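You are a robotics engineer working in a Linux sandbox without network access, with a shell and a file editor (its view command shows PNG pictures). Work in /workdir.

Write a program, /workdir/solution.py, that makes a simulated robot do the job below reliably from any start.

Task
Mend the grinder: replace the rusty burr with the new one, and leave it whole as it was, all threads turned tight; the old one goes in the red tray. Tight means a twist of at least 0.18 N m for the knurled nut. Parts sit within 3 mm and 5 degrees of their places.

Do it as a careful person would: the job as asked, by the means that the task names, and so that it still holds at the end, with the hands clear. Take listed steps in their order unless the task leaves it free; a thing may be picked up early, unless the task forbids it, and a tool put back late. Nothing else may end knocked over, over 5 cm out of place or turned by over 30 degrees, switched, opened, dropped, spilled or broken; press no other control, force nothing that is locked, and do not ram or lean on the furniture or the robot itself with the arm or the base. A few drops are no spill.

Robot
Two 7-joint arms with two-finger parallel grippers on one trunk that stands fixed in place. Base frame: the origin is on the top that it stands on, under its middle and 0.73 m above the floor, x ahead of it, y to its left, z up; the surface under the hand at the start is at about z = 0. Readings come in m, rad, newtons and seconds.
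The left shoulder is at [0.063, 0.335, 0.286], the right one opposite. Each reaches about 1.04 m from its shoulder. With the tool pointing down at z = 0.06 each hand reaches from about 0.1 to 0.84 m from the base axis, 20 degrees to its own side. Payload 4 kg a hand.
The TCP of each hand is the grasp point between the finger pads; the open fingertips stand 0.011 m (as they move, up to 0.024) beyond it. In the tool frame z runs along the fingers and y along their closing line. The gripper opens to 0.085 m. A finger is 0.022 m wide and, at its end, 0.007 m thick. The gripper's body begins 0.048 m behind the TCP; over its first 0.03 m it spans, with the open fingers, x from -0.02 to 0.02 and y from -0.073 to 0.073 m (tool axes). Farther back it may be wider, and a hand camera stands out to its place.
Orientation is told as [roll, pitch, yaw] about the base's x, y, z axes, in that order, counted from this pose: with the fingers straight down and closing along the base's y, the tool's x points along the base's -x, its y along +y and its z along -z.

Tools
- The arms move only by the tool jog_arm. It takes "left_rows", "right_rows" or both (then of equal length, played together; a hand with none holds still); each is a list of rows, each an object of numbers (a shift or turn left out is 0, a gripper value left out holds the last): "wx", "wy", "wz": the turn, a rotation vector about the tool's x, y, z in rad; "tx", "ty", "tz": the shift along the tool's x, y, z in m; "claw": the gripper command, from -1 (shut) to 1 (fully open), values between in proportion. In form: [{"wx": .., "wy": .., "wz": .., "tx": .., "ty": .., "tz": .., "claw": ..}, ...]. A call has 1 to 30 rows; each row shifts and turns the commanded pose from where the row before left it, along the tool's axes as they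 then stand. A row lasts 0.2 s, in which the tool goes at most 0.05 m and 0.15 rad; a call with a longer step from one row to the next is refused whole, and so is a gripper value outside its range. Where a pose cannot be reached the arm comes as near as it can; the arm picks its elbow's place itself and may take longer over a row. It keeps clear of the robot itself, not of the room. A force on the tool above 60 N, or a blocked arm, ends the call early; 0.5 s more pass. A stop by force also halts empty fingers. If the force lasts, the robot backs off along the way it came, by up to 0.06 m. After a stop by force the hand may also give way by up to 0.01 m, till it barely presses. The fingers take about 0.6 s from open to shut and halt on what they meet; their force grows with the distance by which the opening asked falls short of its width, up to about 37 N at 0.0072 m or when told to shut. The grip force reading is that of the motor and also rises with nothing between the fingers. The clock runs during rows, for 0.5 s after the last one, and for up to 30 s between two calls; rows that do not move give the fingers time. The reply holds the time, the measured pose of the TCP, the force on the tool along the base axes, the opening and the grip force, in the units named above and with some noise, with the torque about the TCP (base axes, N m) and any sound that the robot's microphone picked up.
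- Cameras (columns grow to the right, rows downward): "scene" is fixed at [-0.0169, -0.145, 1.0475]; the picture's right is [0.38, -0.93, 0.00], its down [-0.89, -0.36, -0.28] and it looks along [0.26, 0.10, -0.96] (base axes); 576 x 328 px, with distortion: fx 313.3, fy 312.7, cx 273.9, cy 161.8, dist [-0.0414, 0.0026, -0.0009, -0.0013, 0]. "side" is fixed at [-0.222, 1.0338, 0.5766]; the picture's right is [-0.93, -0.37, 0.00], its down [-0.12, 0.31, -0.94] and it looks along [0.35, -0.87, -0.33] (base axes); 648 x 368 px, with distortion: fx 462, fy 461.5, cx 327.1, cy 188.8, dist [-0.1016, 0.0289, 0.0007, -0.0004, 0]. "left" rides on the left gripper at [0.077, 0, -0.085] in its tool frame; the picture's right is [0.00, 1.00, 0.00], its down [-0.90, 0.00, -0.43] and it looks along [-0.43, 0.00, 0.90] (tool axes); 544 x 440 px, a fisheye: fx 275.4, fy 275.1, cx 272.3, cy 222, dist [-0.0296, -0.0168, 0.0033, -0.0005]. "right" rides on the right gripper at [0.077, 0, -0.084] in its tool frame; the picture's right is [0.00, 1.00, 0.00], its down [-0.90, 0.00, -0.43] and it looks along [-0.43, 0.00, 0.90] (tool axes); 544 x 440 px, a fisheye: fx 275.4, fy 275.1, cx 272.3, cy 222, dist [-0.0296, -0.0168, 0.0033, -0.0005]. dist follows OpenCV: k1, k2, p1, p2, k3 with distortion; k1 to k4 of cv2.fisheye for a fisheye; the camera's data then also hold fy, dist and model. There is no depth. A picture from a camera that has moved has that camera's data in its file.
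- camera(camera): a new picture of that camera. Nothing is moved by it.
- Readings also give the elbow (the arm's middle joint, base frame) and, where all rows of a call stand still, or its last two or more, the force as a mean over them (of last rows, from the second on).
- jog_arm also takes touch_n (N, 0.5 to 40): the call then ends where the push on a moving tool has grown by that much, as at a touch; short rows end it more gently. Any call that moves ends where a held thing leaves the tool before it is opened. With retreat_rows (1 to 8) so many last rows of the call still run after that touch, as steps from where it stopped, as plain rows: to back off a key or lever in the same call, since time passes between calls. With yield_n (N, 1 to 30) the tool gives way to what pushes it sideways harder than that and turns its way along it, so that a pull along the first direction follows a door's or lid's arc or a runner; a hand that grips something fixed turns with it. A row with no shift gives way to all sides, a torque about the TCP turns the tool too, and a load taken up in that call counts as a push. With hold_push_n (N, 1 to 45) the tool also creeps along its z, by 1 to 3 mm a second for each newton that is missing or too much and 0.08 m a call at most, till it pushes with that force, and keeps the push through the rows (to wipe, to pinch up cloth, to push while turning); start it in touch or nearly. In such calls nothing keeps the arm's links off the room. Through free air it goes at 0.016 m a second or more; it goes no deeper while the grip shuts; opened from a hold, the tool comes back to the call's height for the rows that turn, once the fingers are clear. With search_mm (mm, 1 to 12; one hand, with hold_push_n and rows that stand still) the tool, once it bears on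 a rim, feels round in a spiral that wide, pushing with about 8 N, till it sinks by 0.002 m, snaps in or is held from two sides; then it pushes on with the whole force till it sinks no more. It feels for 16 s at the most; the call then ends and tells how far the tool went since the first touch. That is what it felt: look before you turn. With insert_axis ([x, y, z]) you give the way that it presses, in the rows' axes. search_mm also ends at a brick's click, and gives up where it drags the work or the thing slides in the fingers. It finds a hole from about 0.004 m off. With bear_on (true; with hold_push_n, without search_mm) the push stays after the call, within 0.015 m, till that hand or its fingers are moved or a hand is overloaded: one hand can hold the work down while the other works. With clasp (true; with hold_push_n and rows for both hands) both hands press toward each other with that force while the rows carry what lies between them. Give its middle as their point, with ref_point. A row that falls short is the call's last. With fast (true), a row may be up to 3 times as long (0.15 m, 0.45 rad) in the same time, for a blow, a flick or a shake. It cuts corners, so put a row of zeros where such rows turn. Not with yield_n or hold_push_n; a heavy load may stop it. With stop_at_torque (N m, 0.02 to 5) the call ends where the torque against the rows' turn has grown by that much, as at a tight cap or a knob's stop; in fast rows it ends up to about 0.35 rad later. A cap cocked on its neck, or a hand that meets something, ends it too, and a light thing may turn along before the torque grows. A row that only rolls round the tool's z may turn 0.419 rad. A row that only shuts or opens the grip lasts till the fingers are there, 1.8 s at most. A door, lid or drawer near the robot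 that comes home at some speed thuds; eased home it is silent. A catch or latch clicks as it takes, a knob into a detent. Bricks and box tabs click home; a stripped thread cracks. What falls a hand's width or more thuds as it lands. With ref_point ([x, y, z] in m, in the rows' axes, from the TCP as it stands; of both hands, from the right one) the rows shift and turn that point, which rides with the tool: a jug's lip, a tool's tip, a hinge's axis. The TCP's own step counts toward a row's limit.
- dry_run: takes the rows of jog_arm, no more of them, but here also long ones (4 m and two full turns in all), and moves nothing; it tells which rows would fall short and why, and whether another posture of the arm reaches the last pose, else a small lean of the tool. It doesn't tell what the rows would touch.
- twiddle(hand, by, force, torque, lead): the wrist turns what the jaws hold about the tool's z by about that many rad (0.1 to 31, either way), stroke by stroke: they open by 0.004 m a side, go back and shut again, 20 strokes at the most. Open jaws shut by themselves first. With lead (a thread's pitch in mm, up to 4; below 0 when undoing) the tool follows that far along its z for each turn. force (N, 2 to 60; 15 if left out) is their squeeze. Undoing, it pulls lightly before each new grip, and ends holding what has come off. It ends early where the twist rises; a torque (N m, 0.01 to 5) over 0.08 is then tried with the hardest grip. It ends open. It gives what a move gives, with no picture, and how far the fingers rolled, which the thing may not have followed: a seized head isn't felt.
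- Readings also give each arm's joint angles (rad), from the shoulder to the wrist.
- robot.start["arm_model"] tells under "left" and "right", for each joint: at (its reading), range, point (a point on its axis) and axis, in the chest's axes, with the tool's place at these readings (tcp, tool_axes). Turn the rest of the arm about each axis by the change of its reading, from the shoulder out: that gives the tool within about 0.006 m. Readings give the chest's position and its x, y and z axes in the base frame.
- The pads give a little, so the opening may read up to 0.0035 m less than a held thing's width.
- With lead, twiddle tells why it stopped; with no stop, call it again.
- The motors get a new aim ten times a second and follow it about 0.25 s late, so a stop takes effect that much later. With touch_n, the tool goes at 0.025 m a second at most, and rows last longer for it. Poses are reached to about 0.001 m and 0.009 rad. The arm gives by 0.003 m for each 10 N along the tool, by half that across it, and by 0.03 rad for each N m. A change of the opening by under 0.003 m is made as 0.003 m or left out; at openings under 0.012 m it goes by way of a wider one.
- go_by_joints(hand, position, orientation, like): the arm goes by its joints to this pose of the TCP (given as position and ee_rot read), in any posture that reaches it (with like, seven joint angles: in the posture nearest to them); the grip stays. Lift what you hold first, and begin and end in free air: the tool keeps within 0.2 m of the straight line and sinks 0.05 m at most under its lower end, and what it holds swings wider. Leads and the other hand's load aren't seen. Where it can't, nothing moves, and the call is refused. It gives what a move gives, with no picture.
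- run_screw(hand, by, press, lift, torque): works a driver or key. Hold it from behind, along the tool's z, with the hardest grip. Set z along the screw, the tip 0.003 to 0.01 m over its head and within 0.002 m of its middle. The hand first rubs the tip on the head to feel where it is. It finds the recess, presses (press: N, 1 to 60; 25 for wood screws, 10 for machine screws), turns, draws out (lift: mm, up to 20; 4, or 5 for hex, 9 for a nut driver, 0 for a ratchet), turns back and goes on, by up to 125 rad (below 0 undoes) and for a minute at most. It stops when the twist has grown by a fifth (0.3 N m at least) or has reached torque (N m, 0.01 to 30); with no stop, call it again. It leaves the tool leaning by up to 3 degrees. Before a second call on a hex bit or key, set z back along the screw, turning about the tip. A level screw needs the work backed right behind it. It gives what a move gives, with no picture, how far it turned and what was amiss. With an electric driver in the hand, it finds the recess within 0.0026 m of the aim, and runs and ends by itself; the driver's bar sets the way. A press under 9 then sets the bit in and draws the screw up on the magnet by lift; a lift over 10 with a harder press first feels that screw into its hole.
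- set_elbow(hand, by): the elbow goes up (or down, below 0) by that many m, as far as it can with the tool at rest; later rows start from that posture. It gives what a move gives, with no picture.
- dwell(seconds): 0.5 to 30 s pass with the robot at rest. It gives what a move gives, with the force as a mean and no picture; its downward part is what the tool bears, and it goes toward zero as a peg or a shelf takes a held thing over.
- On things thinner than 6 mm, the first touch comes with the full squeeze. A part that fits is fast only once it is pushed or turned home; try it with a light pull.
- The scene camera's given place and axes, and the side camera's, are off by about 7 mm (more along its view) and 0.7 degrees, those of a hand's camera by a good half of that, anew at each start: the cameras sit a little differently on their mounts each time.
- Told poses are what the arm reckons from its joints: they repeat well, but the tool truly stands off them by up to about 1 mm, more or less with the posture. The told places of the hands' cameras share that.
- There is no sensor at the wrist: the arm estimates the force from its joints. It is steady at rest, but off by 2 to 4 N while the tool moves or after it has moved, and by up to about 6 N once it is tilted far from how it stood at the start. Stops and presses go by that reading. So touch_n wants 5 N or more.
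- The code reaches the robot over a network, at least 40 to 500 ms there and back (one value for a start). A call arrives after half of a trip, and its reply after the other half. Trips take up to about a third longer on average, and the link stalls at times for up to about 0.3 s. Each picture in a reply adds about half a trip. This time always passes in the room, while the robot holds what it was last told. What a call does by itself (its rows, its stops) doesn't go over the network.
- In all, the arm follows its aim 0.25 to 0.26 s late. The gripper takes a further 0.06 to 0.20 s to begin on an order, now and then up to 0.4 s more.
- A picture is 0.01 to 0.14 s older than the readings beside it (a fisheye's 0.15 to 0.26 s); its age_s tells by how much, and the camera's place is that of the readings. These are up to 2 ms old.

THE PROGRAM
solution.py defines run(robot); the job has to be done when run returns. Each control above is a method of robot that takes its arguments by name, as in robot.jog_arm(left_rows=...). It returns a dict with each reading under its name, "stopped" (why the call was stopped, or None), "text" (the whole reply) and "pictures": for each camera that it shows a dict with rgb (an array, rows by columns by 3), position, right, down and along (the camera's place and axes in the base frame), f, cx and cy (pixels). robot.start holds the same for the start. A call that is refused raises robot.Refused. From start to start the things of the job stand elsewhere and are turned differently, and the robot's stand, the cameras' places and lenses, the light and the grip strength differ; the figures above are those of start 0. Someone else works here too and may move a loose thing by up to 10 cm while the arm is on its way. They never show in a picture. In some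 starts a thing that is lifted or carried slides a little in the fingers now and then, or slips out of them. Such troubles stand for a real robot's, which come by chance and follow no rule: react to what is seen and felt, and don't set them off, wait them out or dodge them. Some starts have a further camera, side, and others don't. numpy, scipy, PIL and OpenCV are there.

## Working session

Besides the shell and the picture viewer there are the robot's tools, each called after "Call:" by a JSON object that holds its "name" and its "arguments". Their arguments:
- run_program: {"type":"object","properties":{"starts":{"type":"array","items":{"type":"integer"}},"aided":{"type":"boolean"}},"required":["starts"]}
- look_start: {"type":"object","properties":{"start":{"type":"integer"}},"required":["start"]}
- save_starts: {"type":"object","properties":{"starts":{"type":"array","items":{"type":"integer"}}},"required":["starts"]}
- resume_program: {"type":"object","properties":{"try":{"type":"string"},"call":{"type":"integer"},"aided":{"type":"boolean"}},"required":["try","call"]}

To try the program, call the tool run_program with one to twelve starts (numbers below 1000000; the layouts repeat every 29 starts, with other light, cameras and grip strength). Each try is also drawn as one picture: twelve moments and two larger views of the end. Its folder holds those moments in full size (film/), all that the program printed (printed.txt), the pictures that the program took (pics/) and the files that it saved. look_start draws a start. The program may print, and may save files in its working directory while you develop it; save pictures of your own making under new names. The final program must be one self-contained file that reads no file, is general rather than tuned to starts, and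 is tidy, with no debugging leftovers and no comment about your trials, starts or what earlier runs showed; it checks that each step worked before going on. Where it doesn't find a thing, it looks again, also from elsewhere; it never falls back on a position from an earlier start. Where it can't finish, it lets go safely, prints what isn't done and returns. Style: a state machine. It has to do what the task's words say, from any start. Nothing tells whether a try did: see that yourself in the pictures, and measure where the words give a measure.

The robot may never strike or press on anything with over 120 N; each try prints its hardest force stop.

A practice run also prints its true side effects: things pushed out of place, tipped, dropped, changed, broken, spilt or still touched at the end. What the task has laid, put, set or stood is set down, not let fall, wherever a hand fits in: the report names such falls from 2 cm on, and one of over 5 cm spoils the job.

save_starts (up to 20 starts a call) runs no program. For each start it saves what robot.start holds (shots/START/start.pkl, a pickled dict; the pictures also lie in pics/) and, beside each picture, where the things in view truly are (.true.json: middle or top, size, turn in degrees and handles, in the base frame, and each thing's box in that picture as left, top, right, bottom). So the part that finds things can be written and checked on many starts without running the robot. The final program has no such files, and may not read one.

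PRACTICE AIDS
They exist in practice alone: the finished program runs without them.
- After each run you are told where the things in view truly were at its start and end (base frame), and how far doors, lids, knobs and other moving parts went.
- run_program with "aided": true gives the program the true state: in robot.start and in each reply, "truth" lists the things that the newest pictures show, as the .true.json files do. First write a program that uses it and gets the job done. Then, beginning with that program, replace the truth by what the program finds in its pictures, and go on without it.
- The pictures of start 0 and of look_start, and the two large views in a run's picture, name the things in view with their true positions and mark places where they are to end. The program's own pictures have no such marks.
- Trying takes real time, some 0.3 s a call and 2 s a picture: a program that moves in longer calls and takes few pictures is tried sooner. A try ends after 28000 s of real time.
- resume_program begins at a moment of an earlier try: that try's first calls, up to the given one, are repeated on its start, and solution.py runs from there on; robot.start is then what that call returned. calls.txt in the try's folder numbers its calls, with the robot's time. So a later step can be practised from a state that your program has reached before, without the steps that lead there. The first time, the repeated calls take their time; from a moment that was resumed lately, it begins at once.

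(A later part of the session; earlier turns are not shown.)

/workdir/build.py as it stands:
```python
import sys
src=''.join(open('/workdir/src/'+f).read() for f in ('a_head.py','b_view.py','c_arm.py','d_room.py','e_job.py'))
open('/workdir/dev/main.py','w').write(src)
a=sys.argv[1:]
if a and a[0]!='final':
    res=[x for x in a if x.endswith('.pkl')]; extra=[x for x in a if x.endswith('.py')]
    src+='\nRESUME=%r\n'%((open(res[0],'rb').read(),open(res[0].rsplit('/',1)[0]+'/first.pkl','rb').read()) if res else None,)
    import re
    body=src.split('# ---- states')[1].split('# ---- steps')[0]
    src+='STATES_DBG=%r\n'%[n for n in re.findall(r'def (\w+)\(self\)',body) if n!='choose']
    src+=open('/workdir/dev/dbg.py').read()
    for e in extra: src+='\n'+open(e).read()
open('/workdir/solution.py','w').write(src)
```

Call:
{"name": "resume_program", "arguments": {"try": "016_start17", "call": 355}}

```text
start 17: the program ran to its end; ended at 524 s after 1 calls; force stops 0; side effects: sg hopper on the floor; picture: runs/019_start17/film.png
truly, at the start (base frame, m): iron spice grinder middle [0.247, 0.116, 0.089], turned 90.0 degrees; new burr middle [0.203, 0.246, 0.019], turned -88.0 degrees; ring burr middle [0.247, 0.116, 0.082], turned 90.0 degrees; brass hopper middle [0.247, 0.116, 0.112], turned 90.0 degrees; hopper lid middle [0.247, 0.116, 0.14], turned 90.0 degrees; grinder crank middle [0.247, 0.154, 0.17], turned 90.0 degrees; knurled nut middle [0.247, 0.116, 0.172], turned 90.0 degrees; scrap top [0.203, -0.282, 0.004], turned -70.0 degrees; grinder leaflet middle [0.557, -0.025, 0.303], turned -90.0 degrees; coffee mill drawer middle [0.59, 0.243, 0.214], slid to -0.0 (shut 0.0, open 0.07); coffee mill middle [0.59, 0.27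, 0.253], turned 0.0 degrees; coffee mill crank middle [0.648, 0.27, 0.358], turned to -0.0 degrees (shut 0.0, open 360.0); blue spares dish middle [0.203, 0.246, 0.006], turned -88.0 degrees; pepper mill crank middle [0.585, 0.51, 0.314], turned to 0.0 degrees (shut 0.0, open 360.0); pepper mill middle [0.55, 0.51, 0.23], turned 0.0 degrees
truly, at the end (base frame, m): iron spice grinder middle [0.247, 0.116, 0.089], turned 90.0 degrees; new burr middle [0.203, 0.246, 0.019], turned -88.0 degrees; ring burr middle [0.246, 0.116, 0.082], turned 90.0 degrees; brass hopper middle [0.838, -0.479, -0.703], turned 111.0 degrees; hopper lid middle [0.311, -0.001, 0.01], turned 91.0 degrees; grinder crank middle [0.166, 0.009, 0.02], turned 130.0 degrees; knurled nut middle [0.181, 0.025, 0.008], turned -22.0 degrees; rusty burr middle [0.246, 0.116, 0.085], turned 90.0 degrees; scrap top [0.203, -0.282, 0.004], turned -70.0 degrees; grinder leaflet middle [0.557, -0.025, 0.303], turned -90.0 degrees; coffee mill drawer middle [0.59, 0.243, 0.214], slid to -0.0 (shut 0.0, open 0.07); red tray middle [0.203, -0.282, 0.011], turned -70.0 degrees; coffee mill middle [0.59, 0.27, 0.253], turned 0.0 degrees
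truly, parts that move: coffee mill drawer slides from 0 (shut) to 70 (open) mm: -0 at the start, -0 to -0 on the way, -0 at the end; coffee mill crank turns from 0 (shut) to 360 (open) degrees: -0 at the start, -0 to -0 on the way, -0 at the end; pepper mill crank turns from 0 (shut) to 360 (open) degrees: 0 at the start, 0 to 0 on the way, 0 at the end
[0.1078, -0.3935, 0.2262] [-1.834, 0.262, -0.675, 2.241, -0.019, 1.408, 2.873]
None [0.32, -0.0397, 0.34]
```

```bash
cd /workdir && python build.py dbg && wc -l src/*.py solution.py && cat src/a_head.py src/b_view.py
```

```text
   182 src/a_head.py
   333 src/b_view.py
   222 src/c_arm.py
    52 src/d_room.py
   751 src/e_job.py
  1645 solution.py
  3185 total
"""Mend the spice grinder: swap its rusty cone burr for the new one.

The grinder is a stack on a fixed shaft: cone burr, ring burr, hopper, lid, crank and knurled nut.
The right arm does the work. Its hand is mostly tilted so that the hand camera looks straight down
on the grasp point, where every part shows as a set of concentric circles. A part that is dropped
or moved is searched for, stood upright if it has tumbled, and taken anew.
Lengths are in metres, angles in radians, places in the robot's base frame.
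"""
from collections import Counter
from dataclasses import dataclass, replace
from functools import cached_property
from itertools import chain

import cv2
import numpy as np
from scipy.optimize import least_squares
from scipy.spatial.transform import Rotation

UP = np.array([0.0, 0.0, 1.0])


def level(angle):
    """The horizontal unit vector(s) of a heading."""
    angle = np.asarray(angle, float)
    return np.stack([np.cos(angle), np.sin(angle), np.zeros_like(angle)], -1)


def leaning(heading, lean):
    """The unit vector(s) leaning from straight up toward a heading."""
    lean = np.asarray(lean)[..., None]
    return np.cos(lean) * UP + np.sin(lean) * level(heading)


def wrap(angle, period=2 * np.pi):
    return (angle + period / 2) % period - period / 2


def at_height(point, z):
    return np.array([point[0], point[1], z])


def apart(a, b):
    """The horizontal distance between points."""
    return np.linalg.norm((np.asarray(a) - np.asarray(b))[..., :2], axis=-1)


def unit(vectors):
    return vectors / (np.linalg.norm(vectors, axis=-1, keepdims=True) + 1e-12)


def grid(*axes):
    """All combinations of these coordinates, as rows."""
    return np.stack(np.meshgrid(*axes), -1).reshape(-1, len(axes))


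# ---------------------------------------------------------------- the things

@dataclass(frozen=True)
class Part:
    """A round part. Heights count from its foot, except seat and mouth, which count from the table."""
    name: str
    seat: float      # where its foot rests on the grinder
    mouth: float     # where its foot enters what guides it to the seat
    width: float     # between the pads
    hold: float      # where the fingers' lowest point goes
    circles: tuple   # (radius, height) of the edges that show from above
    profile: tuple   # (radius, height) of the corners of its cross-section, in mm
    leans: tuple = (0.0, np.pi / 2, np.pi)   # of its axis, in the ways that it can rest on the table

    @cached_property
    def corners(self):
        return np.array(self.profile) / 1000

    @property
    def radius(self):
        return self.corners[:, 0].max()

    @property
    def height(self):
        return self.corners[:, 1].max()

    @property
    def shows(self):
        """The least quality of a match that counts as the part, where it is expected."""
        return 0.31 if self.radius > 0.02 else 0.23

    def foot_height(self, lean):
        """How high the middle of its foot is when it rests at this lean."""
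        return (self.corners @ (np.sin(lean), -np.cos(lean))).max()


SHAFT_TOP = 0.177
CONE = ((4, 0), (15.5, 0), (7.9, 19), (7.9, 30), (4, 30))
OLD_BURR = Part("rusty burr", 0.070, SHAFT_TOP, 0.015, 0.022, ((0.0041, 0.030), (0.0160, 0.004)), CONE, (0.0, 1.85, np.pi))
NEW_BURR = Part("new burr", 0.070, SHAFT_TOP, 0.015, 0.022, ((0.0079, 0.030), (0.0040, 0.030)), CONE, (0.0, 1.85, np.pi))
RING = Part("ring burr", 0.070, 0.076, 0.045, 0.009, ((0.0220, 0.024), (0.0186, 0.024)),
            ((17, 0), (22.4, 0), (22.4, 24), (18.7, 24), (12.9, 15)))
HOPPER = Part("hopper", 0.087, 0.094, 0.053, 0.025, ((0.0262, 0.050), (0.0238, 0.050)),
              ((24, 0), (26.5, 0), (26.5, 50), (24, 50), (22.7, 15), (18.4, 7), (24, 7)))
LID = Part("lid", 0.131, SHAFT_TOP, 0.053, 0.007, ((0.0260, 0.0155), (0.0039, 0.019)),
           ((4, 0), (23.3, 0), (23.3, 6), (26.3, 6), (26.3, 15.5), (10.5, 15.5), (10.5, 19), (4, 19)))
CRANK = Part("crank", 0.150, SHAFT_TOP, 0.021, 0.003, ((0.0106, 0.014), (0.0040, 0.014)),
             ((4, 0), (10.8, 0), (10.8, 14), (4, 14)), (0.0, 1.35))
NUT = Part("nut", 0.171, SHAFT_TOP, 0.026, 0.004, ((0.0128, 0.016), (0.0040, 0.016)),
           ((4, 0), (8.7, 0), (8.7, 4.5), (13, 4.5), (13, 16), (4, 16)))
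STACK = (NEW_BURR, RING, HOPPER, LID, CRANK, NUT)

BASE_CIRCLES = ((0.055, 0.0095),)
NUT_HOME = 0.164           # the nut's foot when it is tight
PITCH = 0.00125
KNOB_OUT, KNOB_UP, KNOB_RADIUS = 0.075, 0.029, 0.011
BAR_WIDTH, BAR_THICKNESS = 0.012, 0.004
CRANK_SPIN = 1.51          # of a crank that lies on its side
TRAY_SIDE, DISH_SIDE, TRAY_FLOOR = 0.11, 0.09, 0.004
TABLE = np.array([[-0.12, -0.45], [0.44, 0.45]])


def on_table(points):
    return ((points[..., :2] > TABLE[0]) & (points[..., :2] < TABLE[1])).all(-1)


@dataclass
class Place:
    """Where and how a part rests."""
    part: Part
    foot: np.ndarray
    heading: float = 0.0   # the way that its axis leans, or that the bar of an upright crank points
    lean: float = 0.0
    spin: float = 0.0      # of the crank's bar about the axis, from the heading
    sure: bool = False     # it was stood there with the hand knowing just how it held it

    @property
    def axis(self):
        return leaning(self.heading, self.lean)

    @property
    def bar(self):
        return Rotation.from_euler("ZYZ", (self.heading, self.lean, self.spin)).as_matrix()[:, 0]

    @property
    def body(self):
        return self.foot + self.axis * self.part.height / 2

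    @property
    def knob(self):
        return self.foot + KNOB_OUT * self.bar + KNOB_UP * self.axis

    @property
    def middle(self):
        return self.body + (self.part is CRANK) * self.bar * KNOB_OUT / 2

    @property
    def on_side(self):
        return 0 < self.lean < np.pi

    @property
    def directed(self):
        """Whether its heading shows."""
        return self.on_side or self.part is CRANK

    def moved(self, middle, heading):
        turned = replace(self, heading=heading)
        return replace(turned, foot=self.foot + middle - turned.middle)

    def grips(self):
        """Where to grip it, as columns: the points between the pads, and the turns from the hand's heading to its own."""
        if self.part is CRANK and self.on_side:
            points = [self.knob, self.foot + 0.04 * self.bar + BAR_THICKNESS / 2 * self.axis] * 2
        else:
            points = [self.foot + self.axis * (self.part.hold + 0.01 * np.sin(self.lean))] * (1 + self.directed)
        return np.array(points)[:, None], np.arange(len(points))[:, None] * 2 * np.pi / len(points)

    def posts(self):
        """The room that it takes, as upright posts (x, y, radius, top); the first is the part's round body."""
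        part, body = self.part, self.body
        if self.on_side:
            posts = [(*body[:2], np.hypot(part.radius, part.height / 2), body[2] + part.radius)]
        else:
            posts = [(*body[:2], part.radius, body[2] + part.height / 2)]
        balls = (self.foot + 0.05 * self.bar, self.knob) if part is CRANK else ()
        return posts + [(*ball[:2], KNOB_RADIUS, ball[2] + KNOB_RADIUS) for ball in balls]


# ---------------------------------------------------------------- seeing

SPACING = 0.0015   # between the points of an outline


@dataclass
class Sighting:
    foot: np.ndarray
    support: float   # the share of the expected edges that was found
    size: float      # the radius of the first circle as seen, over its nominal one


@dataclass
class Match:
    place: Place
    quality: float    # the mean strength of the edges along the outline
    evidence: float   # their sum, less what chance would give


def blurred(image, sigma):
    return cv2.GaussianBlur(image, (0, 0), sigma)


def gradients(image):
    return [cv2.Sobel(image, cv2.CV_32F, *order) / 8 for order in ((1, 0), (0, 1))]


class View:
    """A picture of a hand camera. The mount corrects the camera's told place and axes."""

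    def __init__(self, picture, mount):
        self.picture = picture
        self.image = blurred(picture["rgb"].astype(np.float32), 0.6)
        self.remount(mount)

    def remount(self, mount):
        axes = np.stack([self.picture[key] for key in ("right", "down", "along")], 1)
        self.origin = self.picture["position"] + axes @ mount[:3]
        self.axes = axes @ Rotation.from_rotvec(mount[3:]).as_matrix()

    def project(self, points):
        picture = self.picture
        rays = (points - self.origin) @ self.axes
        off_axis = np.hypot(rays[..., 0], rays[..., 1]) + 1e-12
        angle = np.minimum(np.arctan2(off_axis, rays[..., 2]), 1.5)
        scale = angle * np.polyval([*picture["dist"][3::-1], 1.0], angle ** 2) / off_axis
        return rays[..., :2] * scale[..., None] * (picture["f"], picture["fy"]) + (picture["cx"], picture["cy"])

    def sample(self, pixels):
        """The colours at a two-dimensional array of pixel places; black outside the picture."""
        return cv2.remap(self.image, pixels.astype(np.float32), None, cv2.INTER_CUBIC)

    def pixel_size(self, point):
        return np.linalg.norm(point - self.origin) / self.picture["f"]

    def plan(self, centre, cells, cell):
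        """The level plane round a point as seen from above: its colours and its points."""
        steps = np.arange(-cells, cells + 1) * cell
        points = centre + np.stack([*np.meshgrid(steps, steps), np.zeros((len(steps),) * 2)], -1)
        return self.sample(self.project(points)), points

    def circle_scores(self, circles, foot, reach):
        """For places round a foot: how well the picture's edges run along these circles (up to 1)."""
        cell = self.pixel_size(foot + UP * circles[0][1])
        cells = int(reach / cell) + 1
        angles = np.arange(360) * np.pi / 180
        total = 0.0
        for radius, height in circles:
            pad = int(radius / cell) + 2
            colours, points = self.plan(foot + UP * height, cells + pad, cell)
            gx, gy = gradients(colours)
            energy = (gx * gx + gy * gy).sum(2) + 100
            spots = np.round(pad + level(angles)[:, :2] * radius / cell).astype(int)
            for field, weights in (((gx * gx - gy * gy).sum(2), np.cos(2 * angles)),
                                   ((2 * gx * gy).sum(2), np.sin(2 * angles))):
                kernel = np.zeros((2 * pad + 1,) * 2, np.float32)
                np.add.at(kernel, (spots[:, 1], spots[:, 0]), weights / len(angles))
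                total = total + cv2.filter2D(field / energy, -1, kernel)[pad:-pad, pad:-pad]
        return total / len(circles), points[pad:-pad, pad:-pad] - UP * height

    def edges(self, centre, radius, reach):
        """The strongest edge within reach pixels of each point of a circle: (directions, pixels, normals)."""
        outward = level(np.arange(72) * np.pi / 36)
        pixels = self.project(centre + radius * outward)
        along = self.project(centre + radius * outward + 1e-4 * np.cross(UP, outward)) - pixels
        normals = along[:, ::-1] * (1, -1) / np.linalg.norm(along, axis=1, keepdims=True)
        offsets = np.arange(-reach - 0.5, reach + 0.51, 0.125)
        colours = self.sample(pixels[:, None] + offsets[:, None] * normals[:, None])
        contrast = np.linalg.norm(colours[:, 8:] - colours[:, :-8], axis=2)
        best = contrast.argmax(1)
        clear = (best > 0) & (best < contrast.shape[1] - 1) & (contrast.max(1) > 7)
        return outward[clear], (pixels + offsets[best + 4, None] * normals)[clear], normals[clear]

    def misfit(self, centre, radius, edges):
        outward, pixels, normals = edges
        return ((self.project(centre + radius * outward) - pixels) * normals).sum(1)

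    def fit(self, circles, foot, free=np.eye(3)[:2]):
        """Fit circles to the edges near them, shifting their foot along the free directions."""
        radii, heights = np.array(circles).T
        cell = self.pixel_size(foot + UP * heights[0])
        state = np.zeros(len(free) + len(circles))

        def shapes(x):
            centres = foot + cell * x[:len(free)] @ free + heights[:, None] * UP
            return list(zip(centres, radii + cell * x[len(free):]))

        def misfits(x):
            return [self.misfit(*shape, edge) for shape, edge in zip(shapes(x), found)]

        for reach in (3.0, 2.0, 1.5):
            found = [self.edges(*shape, reach) for shape in shapes(state)]
            state = least_squares(lambda x: np.concatenate([*misfits(x), 0.01 * x, 0.5 * x[len(free):]]),
                                  state, loss="soft_l1", f_scale=0.4).x
        support = np.mean([(abs(misfit) < 0.7).sum() / 72 for misfit in misfits(state)])
        centre, radius = shapes(state)[0]
        return Sighting(centre - UP * heights[0], support, radius / radii[0])

    def find(self, circles, foot, reach):
        """The best match for these circles within reach of a foot."""
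        scores, feet = self.circle_scores(circles, foot, reach)
        return self.fit(circles, feet.reshape(-1, 3)[scores.argmax()])

    def apparent_height(self, circles, foot, depth):
        """The height of a foot straight below the camera, up to depth under this one, from the size of its circles."""
        scores, feet = max((self.circle_scores(circles, foot - UP * lower, 0.006)
                            for lower in np.arange(-0.002, depth, 0.002)), key=lambda result: result[0].max())
        seen = self.fit(circles, feet.reshape(-1, 3)[scores.argmax()])
        distance = self.origin[2] - seen.foot[2] - circles[0][1]
        return seen.foot[2] + distance * (1 - 1 / seen.size)

    @cached_property
    def edge_field(self):
        """At each pixel a quadratic form that is large for the normal of an edge there, however faint."""
        gx, gy = gradients(self.image)
        forms = np.stack([(gx * gx).sum(2), 2 * (gx * gy).sum(2), (gy * gy).sum(2)], 2)
        energy = forms[..., :1] + forms[..., 2:]
        nearby = cv2.dilate(energy, np.ones((3, 3)))[..., None]
        return (forms - 0.3 * energy * np.float32([1, 0, 1])) / (nearby + 10)

    def agreement(self, place, shifts, blur):
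        """How much edge shows along the outline of a part at each of these shifts, and that outline's length."""
        points, along = outline(place, self.origin)
        cell = self.pixel_size(place.middle)
        steps = (self.project(points + 1e-4 * along) - self.project(points)) * cell / 1e-4
        lengths, (dx, dy) = np.linalg.norm(steps, axis=1), unit(steps).T
        field = cv2.remap(blurred(self.edge_field, 0.5 * blur / cell),
                          self.project(shifts[:, None] + points).astype(np.float32), None, cv2.INTER_LINEAR)
        weights = np.stack([dy * dy, -dx * dy, dx * dx], 1) * lengths[:, None]
        return field.reshape(len(shifts), -1) @ weights.ravel(), lengths.sum()

    def changes(self, earlier, posts):
        """How much each spot of the table that these posts do not hide differs from an earlier view, and the spots."""
        (now, points), (before, _) = (view.plan(at_height(TABLE.mean(0), 0.012), 230, 0.002) for view in (self, earlier))
        now, before = (np.log(blurred(colours, 1.0).clip(0) + 25) for colours in (now, before))
        now -= blurred(now - before, 30)
        near = np.ones((3, 3))
        excess = now - now.clip(cv2.erode(before, near), cv2.dilate(before, near))
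        for share in np.arange(0.1, 0.6, 0.03):
            excess[room_at(points + share * (self.origin - points), posts) < 0.005] = 0
        return blurred(np.linalg.norm(excess, axis=2), 3.5), points

    def share(self, colour, points):
        """The share of these points that shows a colour."""
        return colour(*self.sample(self.project(points[None]))[0].T).mean()

    def patches(self, colour, z):
        """The patches of a colour on the table, largest first, as (middle, short side, long side)."""
        cell = 0.002
        colours, points = self.plan(at_height(TABLE.mean(0), z), 220, cell)
        mask = (colour(*np.moveaxis(colours, 2, 0)) & on_table(points)).astype(np.uint8)
        mask = cv2.morphologyEx(mask, cv2.MORPH_OPEN, np.ones((2, 2), np.uint8), anchor=(0, 0))
        mask = cv2.morphologyEx(mask, cv2.MORPH_CLOSE, np.ones((7, 7), np.uint8))
        outlines, _ = cv2.findContours(mask, cv2.RETR_EXTERNAL, cv2.CHAIN_APPROX_SIMPLE)
        boxes = [cv2.minAreaRect(outline) for outline in sorted(outlines, key=cv2.contourArea, reverse=True)]
        return [(points[0, 0] + cell * np.array([*middle, 0]), cell * min(sides), cell * max(sides))
                for middle, sides, _ in boxes]

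    def square(self, colour, side):
        """The middle of a whole tray of this colour and side, or None."""
        for middle, short, long in self.patches(colour, 0.015):
            if short > 0.8 * side and long < 1.25 * side:
                return at_height(middle, 0.0)
        return None

    def crank_heading(self, foot):
        """The way that the bar of an upright crank points from its hub, and how clear that is."""
        headings = np.radians(np.arange(0, 360, 0.5))
        out, across = level(headings)[:, None], level(headings + np.pi / 2)[:, None]
        bar = foot + UP * BAR_THICKNESS + np.linspace(0.02, 0.055, 15)[:, None] * out

        def strip(offset):
            return self.sample(self.project(bar + offset * across))

        sides = [np.median(np.linalg.norm(strip(side * 0.0035) - strip(side * 0.0075), axis=2), 1)
                 for side in (1, -1)]
        knob = foot + UP * KNOB_UP + KNOB_OUT * out + 0.006 * level(np.arange(8) * np.pi / 4)
        brown = is_brown(*np.moveaxis(self.sample(self.project(knob)), 2, 0)).mean(1)
        scores = np.minimum(*sides) * brown
        best = headings[scores.argmax()]
        weights = np.maximum(scores - 0.6 * scores.max(), 0) * (abs(wrap(headings - best)) < 0.2) + 1e-9
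        return best + np.average(wrap(headings - best), weights=weights), scores.max()


def outline(place, eye):
    """The edges of a part that an eye sees: points and their directions."""
    points, along = round_outline(place.part, place.axis, eye - place.body)
    edges = [(place.body + points, along)]
    if place.part is CRANK:
        across, sight = np.cross(place.axis, place.bar), unit(eye - place.knob)
        line = place.foot + np.arange(0.014, 0.064, SPACING)[:, None] * place.bar
        corners = [(side * across, top * place.axis) for side in (1, -1) for top in (1, -1)]
        edges += [(line + (side * BAR_WIDTH + (top + place.axis) * BAR_THICKNESS) / 2, np.tile(place.bar, (len(line), 1)))
                  for side, top in corners if max(side @ sight, top @ sight) > 0]
        first = unit(np.cross(sight, place.bar))
        out = level(np.arange(0, 2 * np.pi, SPACING / KNOB_RADIUS)) @ [first, np.cross(sight, first), sight]
        out = out[out @ place.axis > -0.6]
        edges.append((place.knob + KNOB_RADIUS * out, np.cross(sight, out)))
    return map(np.concatenate, zip(*edges))


def round_outline(part, axis, eye):
    """The same for the round body alone, with all counted from its middle."""
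    corners = part.corners - (0, part.height / 2)
    high = eye @ axis
    near = unit(eye - high * axis)
    side = np.cross(axis, near)
    points, along = [], []
    for (radius, height), (wider, higher) in zip(corners, np.roll(corners, -1, 0) - corners):
        angles = np.arange(0, 2 * np.pi, SPACING / radius)[:, None]
        points.append(height * axis + radius * (np.cos(angles) * near + np.sin(angles) * side))
        along.append(np.cos(angles) * side - np.sin(angles) * near)
        grazing = (radius + wider * (high - height) / higher) / (eye @ near) if higher > 0 else 1.0
        for sign in (1, -1) if abs(grazing) < 1 else ():
            out = grazing * near + sign * np.sqrt(1 - grazing ** 2) * side
            flank, shares = higher * axis + wider * out, np.arange(SPACING / 2, higher, SPACING)[:, None] / higher
            points.append(height * axis + radius * out + shares * flank)
            along.append(np.tile(unit(flank), (len(shares), 1)))
    points, along = np.concatenate(points), np.concatenate(along)

    def cells(places):
        return np.round(places * 4000 + (0, 128)).clip(0, 255).astype(np.int32)

    solid = cv2.erode(cv2.fillPoly(np.zeros((256, 256), np.uint8), [cells(corners)], 1), np.ones((3, 3)))
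    rays = points[:, None] + np.arange(0.001, 0.075, 0.001)[:, None] * unit(eye - points)[:, None]
    passed = cells(np.stack([np.linalg.norm(np.cross(rays, axis), axis=2), rays @ axis], -1))
    seen = ~solid[passed[..., 1], passed[..., 0]].any(1)
    return points[seen], along[seen]


def match(views, guess, reach, turn=0.0):
    """The place that agrees best with the edges in views, within reach along x, y and z and a turn of a guess."""
    for step in (0.002, 0.001, 0.0004):
        shifts = step * grid(*(np.arange(-count, count + 1) for count in np.ceil(np.divide(reach, step))))
        swing = step / (0.025 if guess.part is CRANK else 0.01)
        count = np.ceil(turn / swing) * guess.directed
        results = []
        for heading in guess.heading + swing * np.arange(-count, count + 1):
            place = guess.moved(guess.middle, heading)
            strengths, length = map(sum, zip(*(view.agreement(place, shifts, step) for view in views)))
            place.foot += shifts[strengths.argmax()]
            results.append(Match(place, strengths.max() / length, strengths.max() - 0.15 * length))
        best = max(results, key=lambda result: result.evidence)
        guess, reach, turn = best.place, np.minimum(reach, 1.2 * step), 0.8 * swing
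    return best


def match_resting(views, part, spot, reach):
    """The best match for a part that rests within reach of a spot, in any way that it can."""
    results = []
    for lean in part.leans:
        for spin in (CRANK_SPIN, -CRANK_SPIN) if part is CRANK and lean else (0.0,):
            guess = Place(part, spot + UP * part.foot_height(lean), 0.0, lean, spin)
            for heading in (0.0, np.pi) if guess.directed else (0.0,):
                centred = guess.moved(at_height(spot, guess.middle[2]), heading)
                results.append(match(views, centred, (reach, reach, 0.0), np.pi / 2))
    return max(results, key=lambda seen: (part is not CRANK or looks_brown(views, seen.place.knob), seen.evidence))


def looks_brown(views, middle):
    return np.mean([view.share(is_brown, middle + 0.005 * grid(*[(-1, 0, 1)] * 3)) for view in views]) > 0.4


def solve_mount(views, tilted, axis):
    """Fit the camera's mount and the grinder's axis (for the tilted and the upright hand) to views of it."""
    groups = (BASE_CIRCLES, [(radius, NUT_HOME + height) for radius, height in NUT.circles])
    circles = np.array([*groups[0], *groups[1]])
    spread = np.r_[[0.004] * 3, [0.007] * 3, 0.02, 0.02, 0.0007, 0.0007, [0.0005] * len(circles), 0.002]

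    def shapes(state, lean):
        foot = axis + [*(state[6:8] + (0 if lean else state[8:10])), 0]
        heights = circles[:, 1] + np.eye(len(circles))[0] * state[-1]
        return list(zip(foot + heights[:, None] * UP, circles[:, 0] + state[10:-1]))

    def misfits(state):
        for view in views:
            view.remount(state[:6])
        return [view.misfit(*shape, edges) for view, lean, edge_sets in zip(views, tilted, found)
                for shape, edges in zip(shapes(state, lean), edge_sets)]

    found = []
    for view in views:
        found.append([])
        for group in groups:
            seen = view.find(group, axis, 0.014)
            found[-1] += [view.edges(seen.foot + UP * height, radius, 3.0) for radius, height in group]
    state = np.zeros(len(spread))
    for reach in (3.0, 2.0, 1.5, 1.5):
        state = least_squares(lambda x: np.concatenate([*misfits(x), 1.5 * x / spread]), state,
                              loss="cauchy", f_scale=reach / 3, x_scale=spread).x
        support = np.mean([(abs(misfit) < 0.8).sum() / 72 for misfit in misfits(state)])
        found = [[view.edges(*shape, reach) for shape in shapes(state, lean)] for view, lean in zip(views, tilted)]
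    if support < 0.45:
        raise Trouble("the views of the grinder do not agree")
    return state[:6], axis + [*state[6:8], 0], axis + [*(state[6:8] + state[8:10]), 0]


def is_green(red, green, blue):
    return (green > 1.15 * red + 3) & (green > blue)


def is_blue(red, green, blue):
    return (blue > 1.3 * red + 10) & (blue > 1.15 * green + 15)


def is_red(red, green, blue):
    return (red > 1.2 * green + 15) & (red - green > 3.5 * (green - blue))


def is_brown(red, green, blue):
    return (red > 1.2 * green + 5) & (red - green > 1.3 * (green - blue)) & (green < 140)
```

```bash
cd /workdir && cat src/c_arm.py src/d_room.py
```

```text
# ---------------------------------------------------------------- moving

class Trouble(Exception):
    """A step went wrong in a way that the job can come back from."""


class GiveUp(Exception):
    """The job cannot go on."""


TILT = np.radians(42)      # puts the hand camera straight over the grasp point
SCOOP = np.radians(-22)    # the tilts between which the hand can tip a part over on the table
TIPPED = np.radians(68)
FULL_GAP = 0.085
FINGER = 0.011             # half a finger's width
STROKE = 5.3               # the wrist's roll in one stroke at the nut
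SHOULDER = np.array([0.063, -0.335, 0.286])


def hand_axes(heading, tilt):
    """The tool's axes, as columns, for fingers that lean from straight down toward a heading."""
    x, z = leaning(heading, np.pi / 2 - tilt), leaning(heading, np.pi - tilt)
    return np.stack([x, np.cross(z, x), z], -1)


def unwound(heading):
    """A heading within the turn through which the wrist can roll."""
    return wrap(heading - 1.2) + 1.2


def heading_of(axes):
    return unwound(np.arctan2(axes[1, 1], axes[0, 1]) + np.pi / 2)


def handy(heading):
    """Of a heading and its opposite, the one that leaves the last joint nearer its middle."""
    return wrap(heading - 1.3, np.pi) + 1.3


def fingertips(part):
    """How far the fingertips stand beyond the TCP when they are shut on a part."""
    return np.sqrt(0.0571 ** 2 - (part.width / 2 - 0.005) ** 2) - 0.0325


def grasp_offset(part, tilt):
    """Where the foot of an upright part lies in the tool frame when it is held as intended."""
    lowest = np.array([-FINGER * np.sign(tilt), 0.0, fingertips(part)])
    return lowest - part.hold * hand_axes(0.0, tilt).T @ UP


@dataclass
class Hold:
    """How a part sits in the hand."""
    part: Part
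    tilt: float           # of the hand that carries it and sets it down
    offset: np.ndarray    # of its foot, in the tool frame
    turn: float = 0.0     # from the hand's heading to its own
    lean: float = 0.0     # of its axis, with the hand at that tilt
    spin: float = 0.0
    sure: bool = True     # it is held as intended
    bias: float = None    # of its height as the hand camera tells it

    @classmethod
    def intended(cls, part, tilt, turn=0.0):
        return cls(part, tilt, grasp_offset(part, tilt), turn)

    @property
    def in_view(self):
        """Whether the hand camera looks straight down its axis."""
        return self.sure and self.tilt == TILT

    @property
    def settled(self):
        """The lean at which the part comes to rest when it is let go on the table."""
        return min(self.part.leans, key=lambda lean: abs(lean - self.lean))


def row(shift=(0, 0, 0), turn=(0, 0, 0), gap=None):
    values = dict(zip(("tx", "ty", "tz", "wx", "wy", "wz"), map(float, (*shift, *turn))))
    if gap is not None:
        values["claw"] = float(np.clip(2 * gap / FULL_GAP - 1, -1, 1))
    return values


class Arm:
    """One arm, with its latest readings."""

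    def __init__(self, robot, side):
        self.robot, self.side, self.reply = robot, side, robot.start
        self.held_gap = None

    def read(self, name):
        return np.array(self.reply[f"{self.side}_{name}"])

    @property
    def position(self):
        return self.read("position")

    @property
    def axes(self):
        return Rotation.from_euler("xyz", self.read("ee_rot")).as_matrix() @ np.diag([-1.0, 1.0, -1.0])

    @property
    def upright(self):
        return self.axes[2, 2] < -0.999

    @property
    def plumb(self):
        """The present axes, set straight down."""
        return hand_axes(self.heading, 0.0)

    @property
    def bearing(self):
        """The way that the arm reaches out."""
        out = self.position - SHOULDER * (1, 1 if self.side == "right" else -1, 1)
        return np.arctan2(out[1], out[0])

    @property
    def heading(self):
        """The hand's heading, counted on through the whole roll of the wrist."""
        if not self.upright:
            return heading_of(self.axes)
        rough = self.bearing + 1.3 * self.read("joint angles")[6]
        return rough + wrap(heading_of(self.axes) - rough)

    @property
    def gap(self):
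        return float(self.read("finger_gap"))

    @property
    def holding(self):
        return self.held_gap is not None and self.gap > max(self.held_gap - 0.004, self.held_gap / 2)

    def play(self, rows, **options):
        """Run rows. Tells whether a touch or twist that was asked for ended them."""
        for first in range(0, len(rows), 30):
            self.reply = self.robot.jog_arm(**{f"{self.side}_rows": rows[first:first + 30]}, **options)
            stopped = self.reply["stopped"]
            if stopped and self.held_gap:
                self.reply = self.robot.dwell(seconds=0.5)
            if self.held_gap and not self.holding:
                raise Trouble("the part left the fingers")
            if stopped and not options:
                raise Trouble(stopped)
            if stopped:
                return True
        return False

    def rows_through(self, poses, step, swing, gap=None, gain=1.0):
        """The rows that go straight from pose to pose."""
        rows, place, facing = [], self.position, self.axes
        for position, axes in poses:
            shift = gain * (position - place)
            turn = gain * Rotation.from_matrix(facing.T @ axes).as_rotvec()
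            count = int(max(np.linalg.norm(shift) / step, np.linalg.norm(turn) / swing)) + 1
            for _ in range(count):
                rows.append(row(facing.T @ shift / count, turn / count, gap))
                facing = facing @ Rotation.from_rotvec(turn / count).as_matrix()
            place = position
        return rows

    def can_go(self, poses):
        reply = self.robot.dry_run(**{f"{self.side}_rows": self.rows_through(poses, 0.15, 0.6)})
        return "every row is in reach" in reply["text"]

    def move(self, position, axes, step=0.04, gap=None, gain=1.0):
        """Go straight to a pose; gently, with a part in the hand."""
        step = min(step, 0.025) if self.held_gap else step
        self.play(self.rows_through([(position, axes)], step, 0.14, gap, gain) + [row()])

    def reach(self, position, axes, tolerance=0.0015, **options):
        """Go to a pose and correct till the tool is there."""
        self.move(position, axes, **options)
        for _ in range(4):
            error = position - self.position
            lean = Rotation.from_matrix(self.axes.T @ axes).magnitude()
            if np.linalg.norm(error * (1, 1, 0.5)) < tolerance and lean < 10 * tolerance + 0.003:
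                return
            self.move(position, axes, gain=0.7)
        if np.linalg.norm(position - self.position) > 0.004:
            raise Trouble("the arm does not get to its pose")

    def lift(self, by, step=0.03, **options):
        """Go straight up, or down for a negative way. Tells whether a touch ended it."""
        count = int(abs(by) / step) + 1
        return self.play([row(self.axes.T @ UP * by / count)] * count, **options)

    def roll(self, angle, advance=0.0, **options):
        """Turn about the fingers' axis, clockwise as seen from the wrist, advancing along it."""
        count = int(abs(angle) / 0.41) + 1
        rows = [row(turn=(0, 0, angle / count))] * count
        if advance:
            rows.insert(count // 2, row(shift=(0, 0, advance)))
        return self.play(rows, **options)

    def roll_to(self, twist):
        """Roll the upright hand to a heading counted from the way that the arm reaches out."""
        self.roll(self.heading - self.bearing - twist)

    def go_home(self):
        """Go to a pose high over the table, with the elbow up and all joints far from their ends."""
        self.reply = self.robot.go_by_joints(hand=self.side, position=[0.32, -0.04, 0.34], orientation=[0.0, 0.0, -1.2],
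                                             like=[0.85, 0.2, 0.0, 1.6, 0.0, 1.3, 1.0])

    def open(self, gap):
        self.held_gap = None
        self.play([row(gap=gap)])

    def shut(self, least, most=None):
        """Grip; fails unless something of this width, or within these widths, is between the pads."""
        def as_expected():
            return least - 0.0035 < self.gap < (most or least) + 0.0035

        self.play([row(gap=0.0)])
        if most or not as_expected():
            self.play([row()] * 3)
        if not as_expected():
            raise Trouble(f"the fingers shut to {self.gap * 1000:.0f} mm, not {least * 1000:.0f} mm")
        self.held_gap = self.gap if most else min(self.gap, least)


# ---------------------------------------------------------------- room to move

WRIST = np.array([0.0, 0.0, -0.31])                 # the wrist's centre and the camera, in the tool frame
CAMERA = np.array([0.077, 0.0, -0.095])
HEADINGS = np.radians(np.arange(20, 201, 5))        # those that the tilted hand is at ease with
ALL_HEADINGS = np.radians(np.arange(-100, 240, 10))
ROBOT_POSTS = [(0.06, 0.33, 0.055, 0.4), (0.06, -0.33, 0.055, 0.4), (0.0, 0.0, 0.08, 0.12), (-0.03, 0.0, 0.06, 0.6)]


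def hand_balls(gap):
    """The open hand and the wrist as balls (x, y, z, radius) in the tool frame."""
    pad = gap / 2 + 0.004
    finger = [(pad, 0.010, 0.011), (pad + 0.004, -0.010, 0.013), (pad / 2 + 0.026, -0.035, 0.02), (0.045, -0.062, 0.025)]
    return np.array([(0.0, side * y, z, radius) for y, z, radius in finger for side in (1, -1)]
                    + [(0.0, 0.0, z, 0.046) for z in np.arange(-0.10, -0.32, -0.035)]
                    + [(0.0, 0.0, -0.07, 0.03), (*CAMERA, 0.03)])


def opening(part):
    return part.width + 0.022


def room_at(points, posts):
    """The distance of points from upright posts, each (x, y, radius, top)."""
    room = np.inf
    for x, y, radius, top in posts:
        aside, above = apart(points, (x, y, 0.0)) - radius, points[..., 2] - top
        outside = np.hypot(np.maximum(aside, 0), np.maximum(above, 0))
        room = np.minimum(room, np.where(outside > 0, outside, np.maximum(aside, above)))
    return room


def hand_room(tools, axes, gap, posts, front):
    """The clearance of the hand at these poses.

    Beyond x = front stands the counter with the slanting leaflet. A wrist too near the shoulder
    counts as a lack of clearance too.
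    """
    balls = hand_balls(gap)
    centres = tools[..., None, :] + np.einsum("...ij,bj->...bi", axes, balls[:, :3])
    counter = 0.8 * (front + 0.7 * np.maximum(centres[..., 2] - 0.17, 0) - centres[..., 0])
    room = (np.minimum(room_at(centres, posts), counter) - balls[:, 3]).min(-1)
    wrists = tools + axes @ WRIST - SHOULDER
    wrists[..., 2] = np.maximum(wrists[..., 2], 0)
    return np.minimum(room, np.linalg.norm(wrists, axis=-1) - 0.255)


def crowding(room, least=-np.inf):
    """The cost of little clearance, comparable to metres of way; endless below the least that will do."""
    return np.where(room < least, np.inf, 10 * np.maximum(0.025 - room, 0) + 100 * np.maximum(0.008 - room, 0))
```

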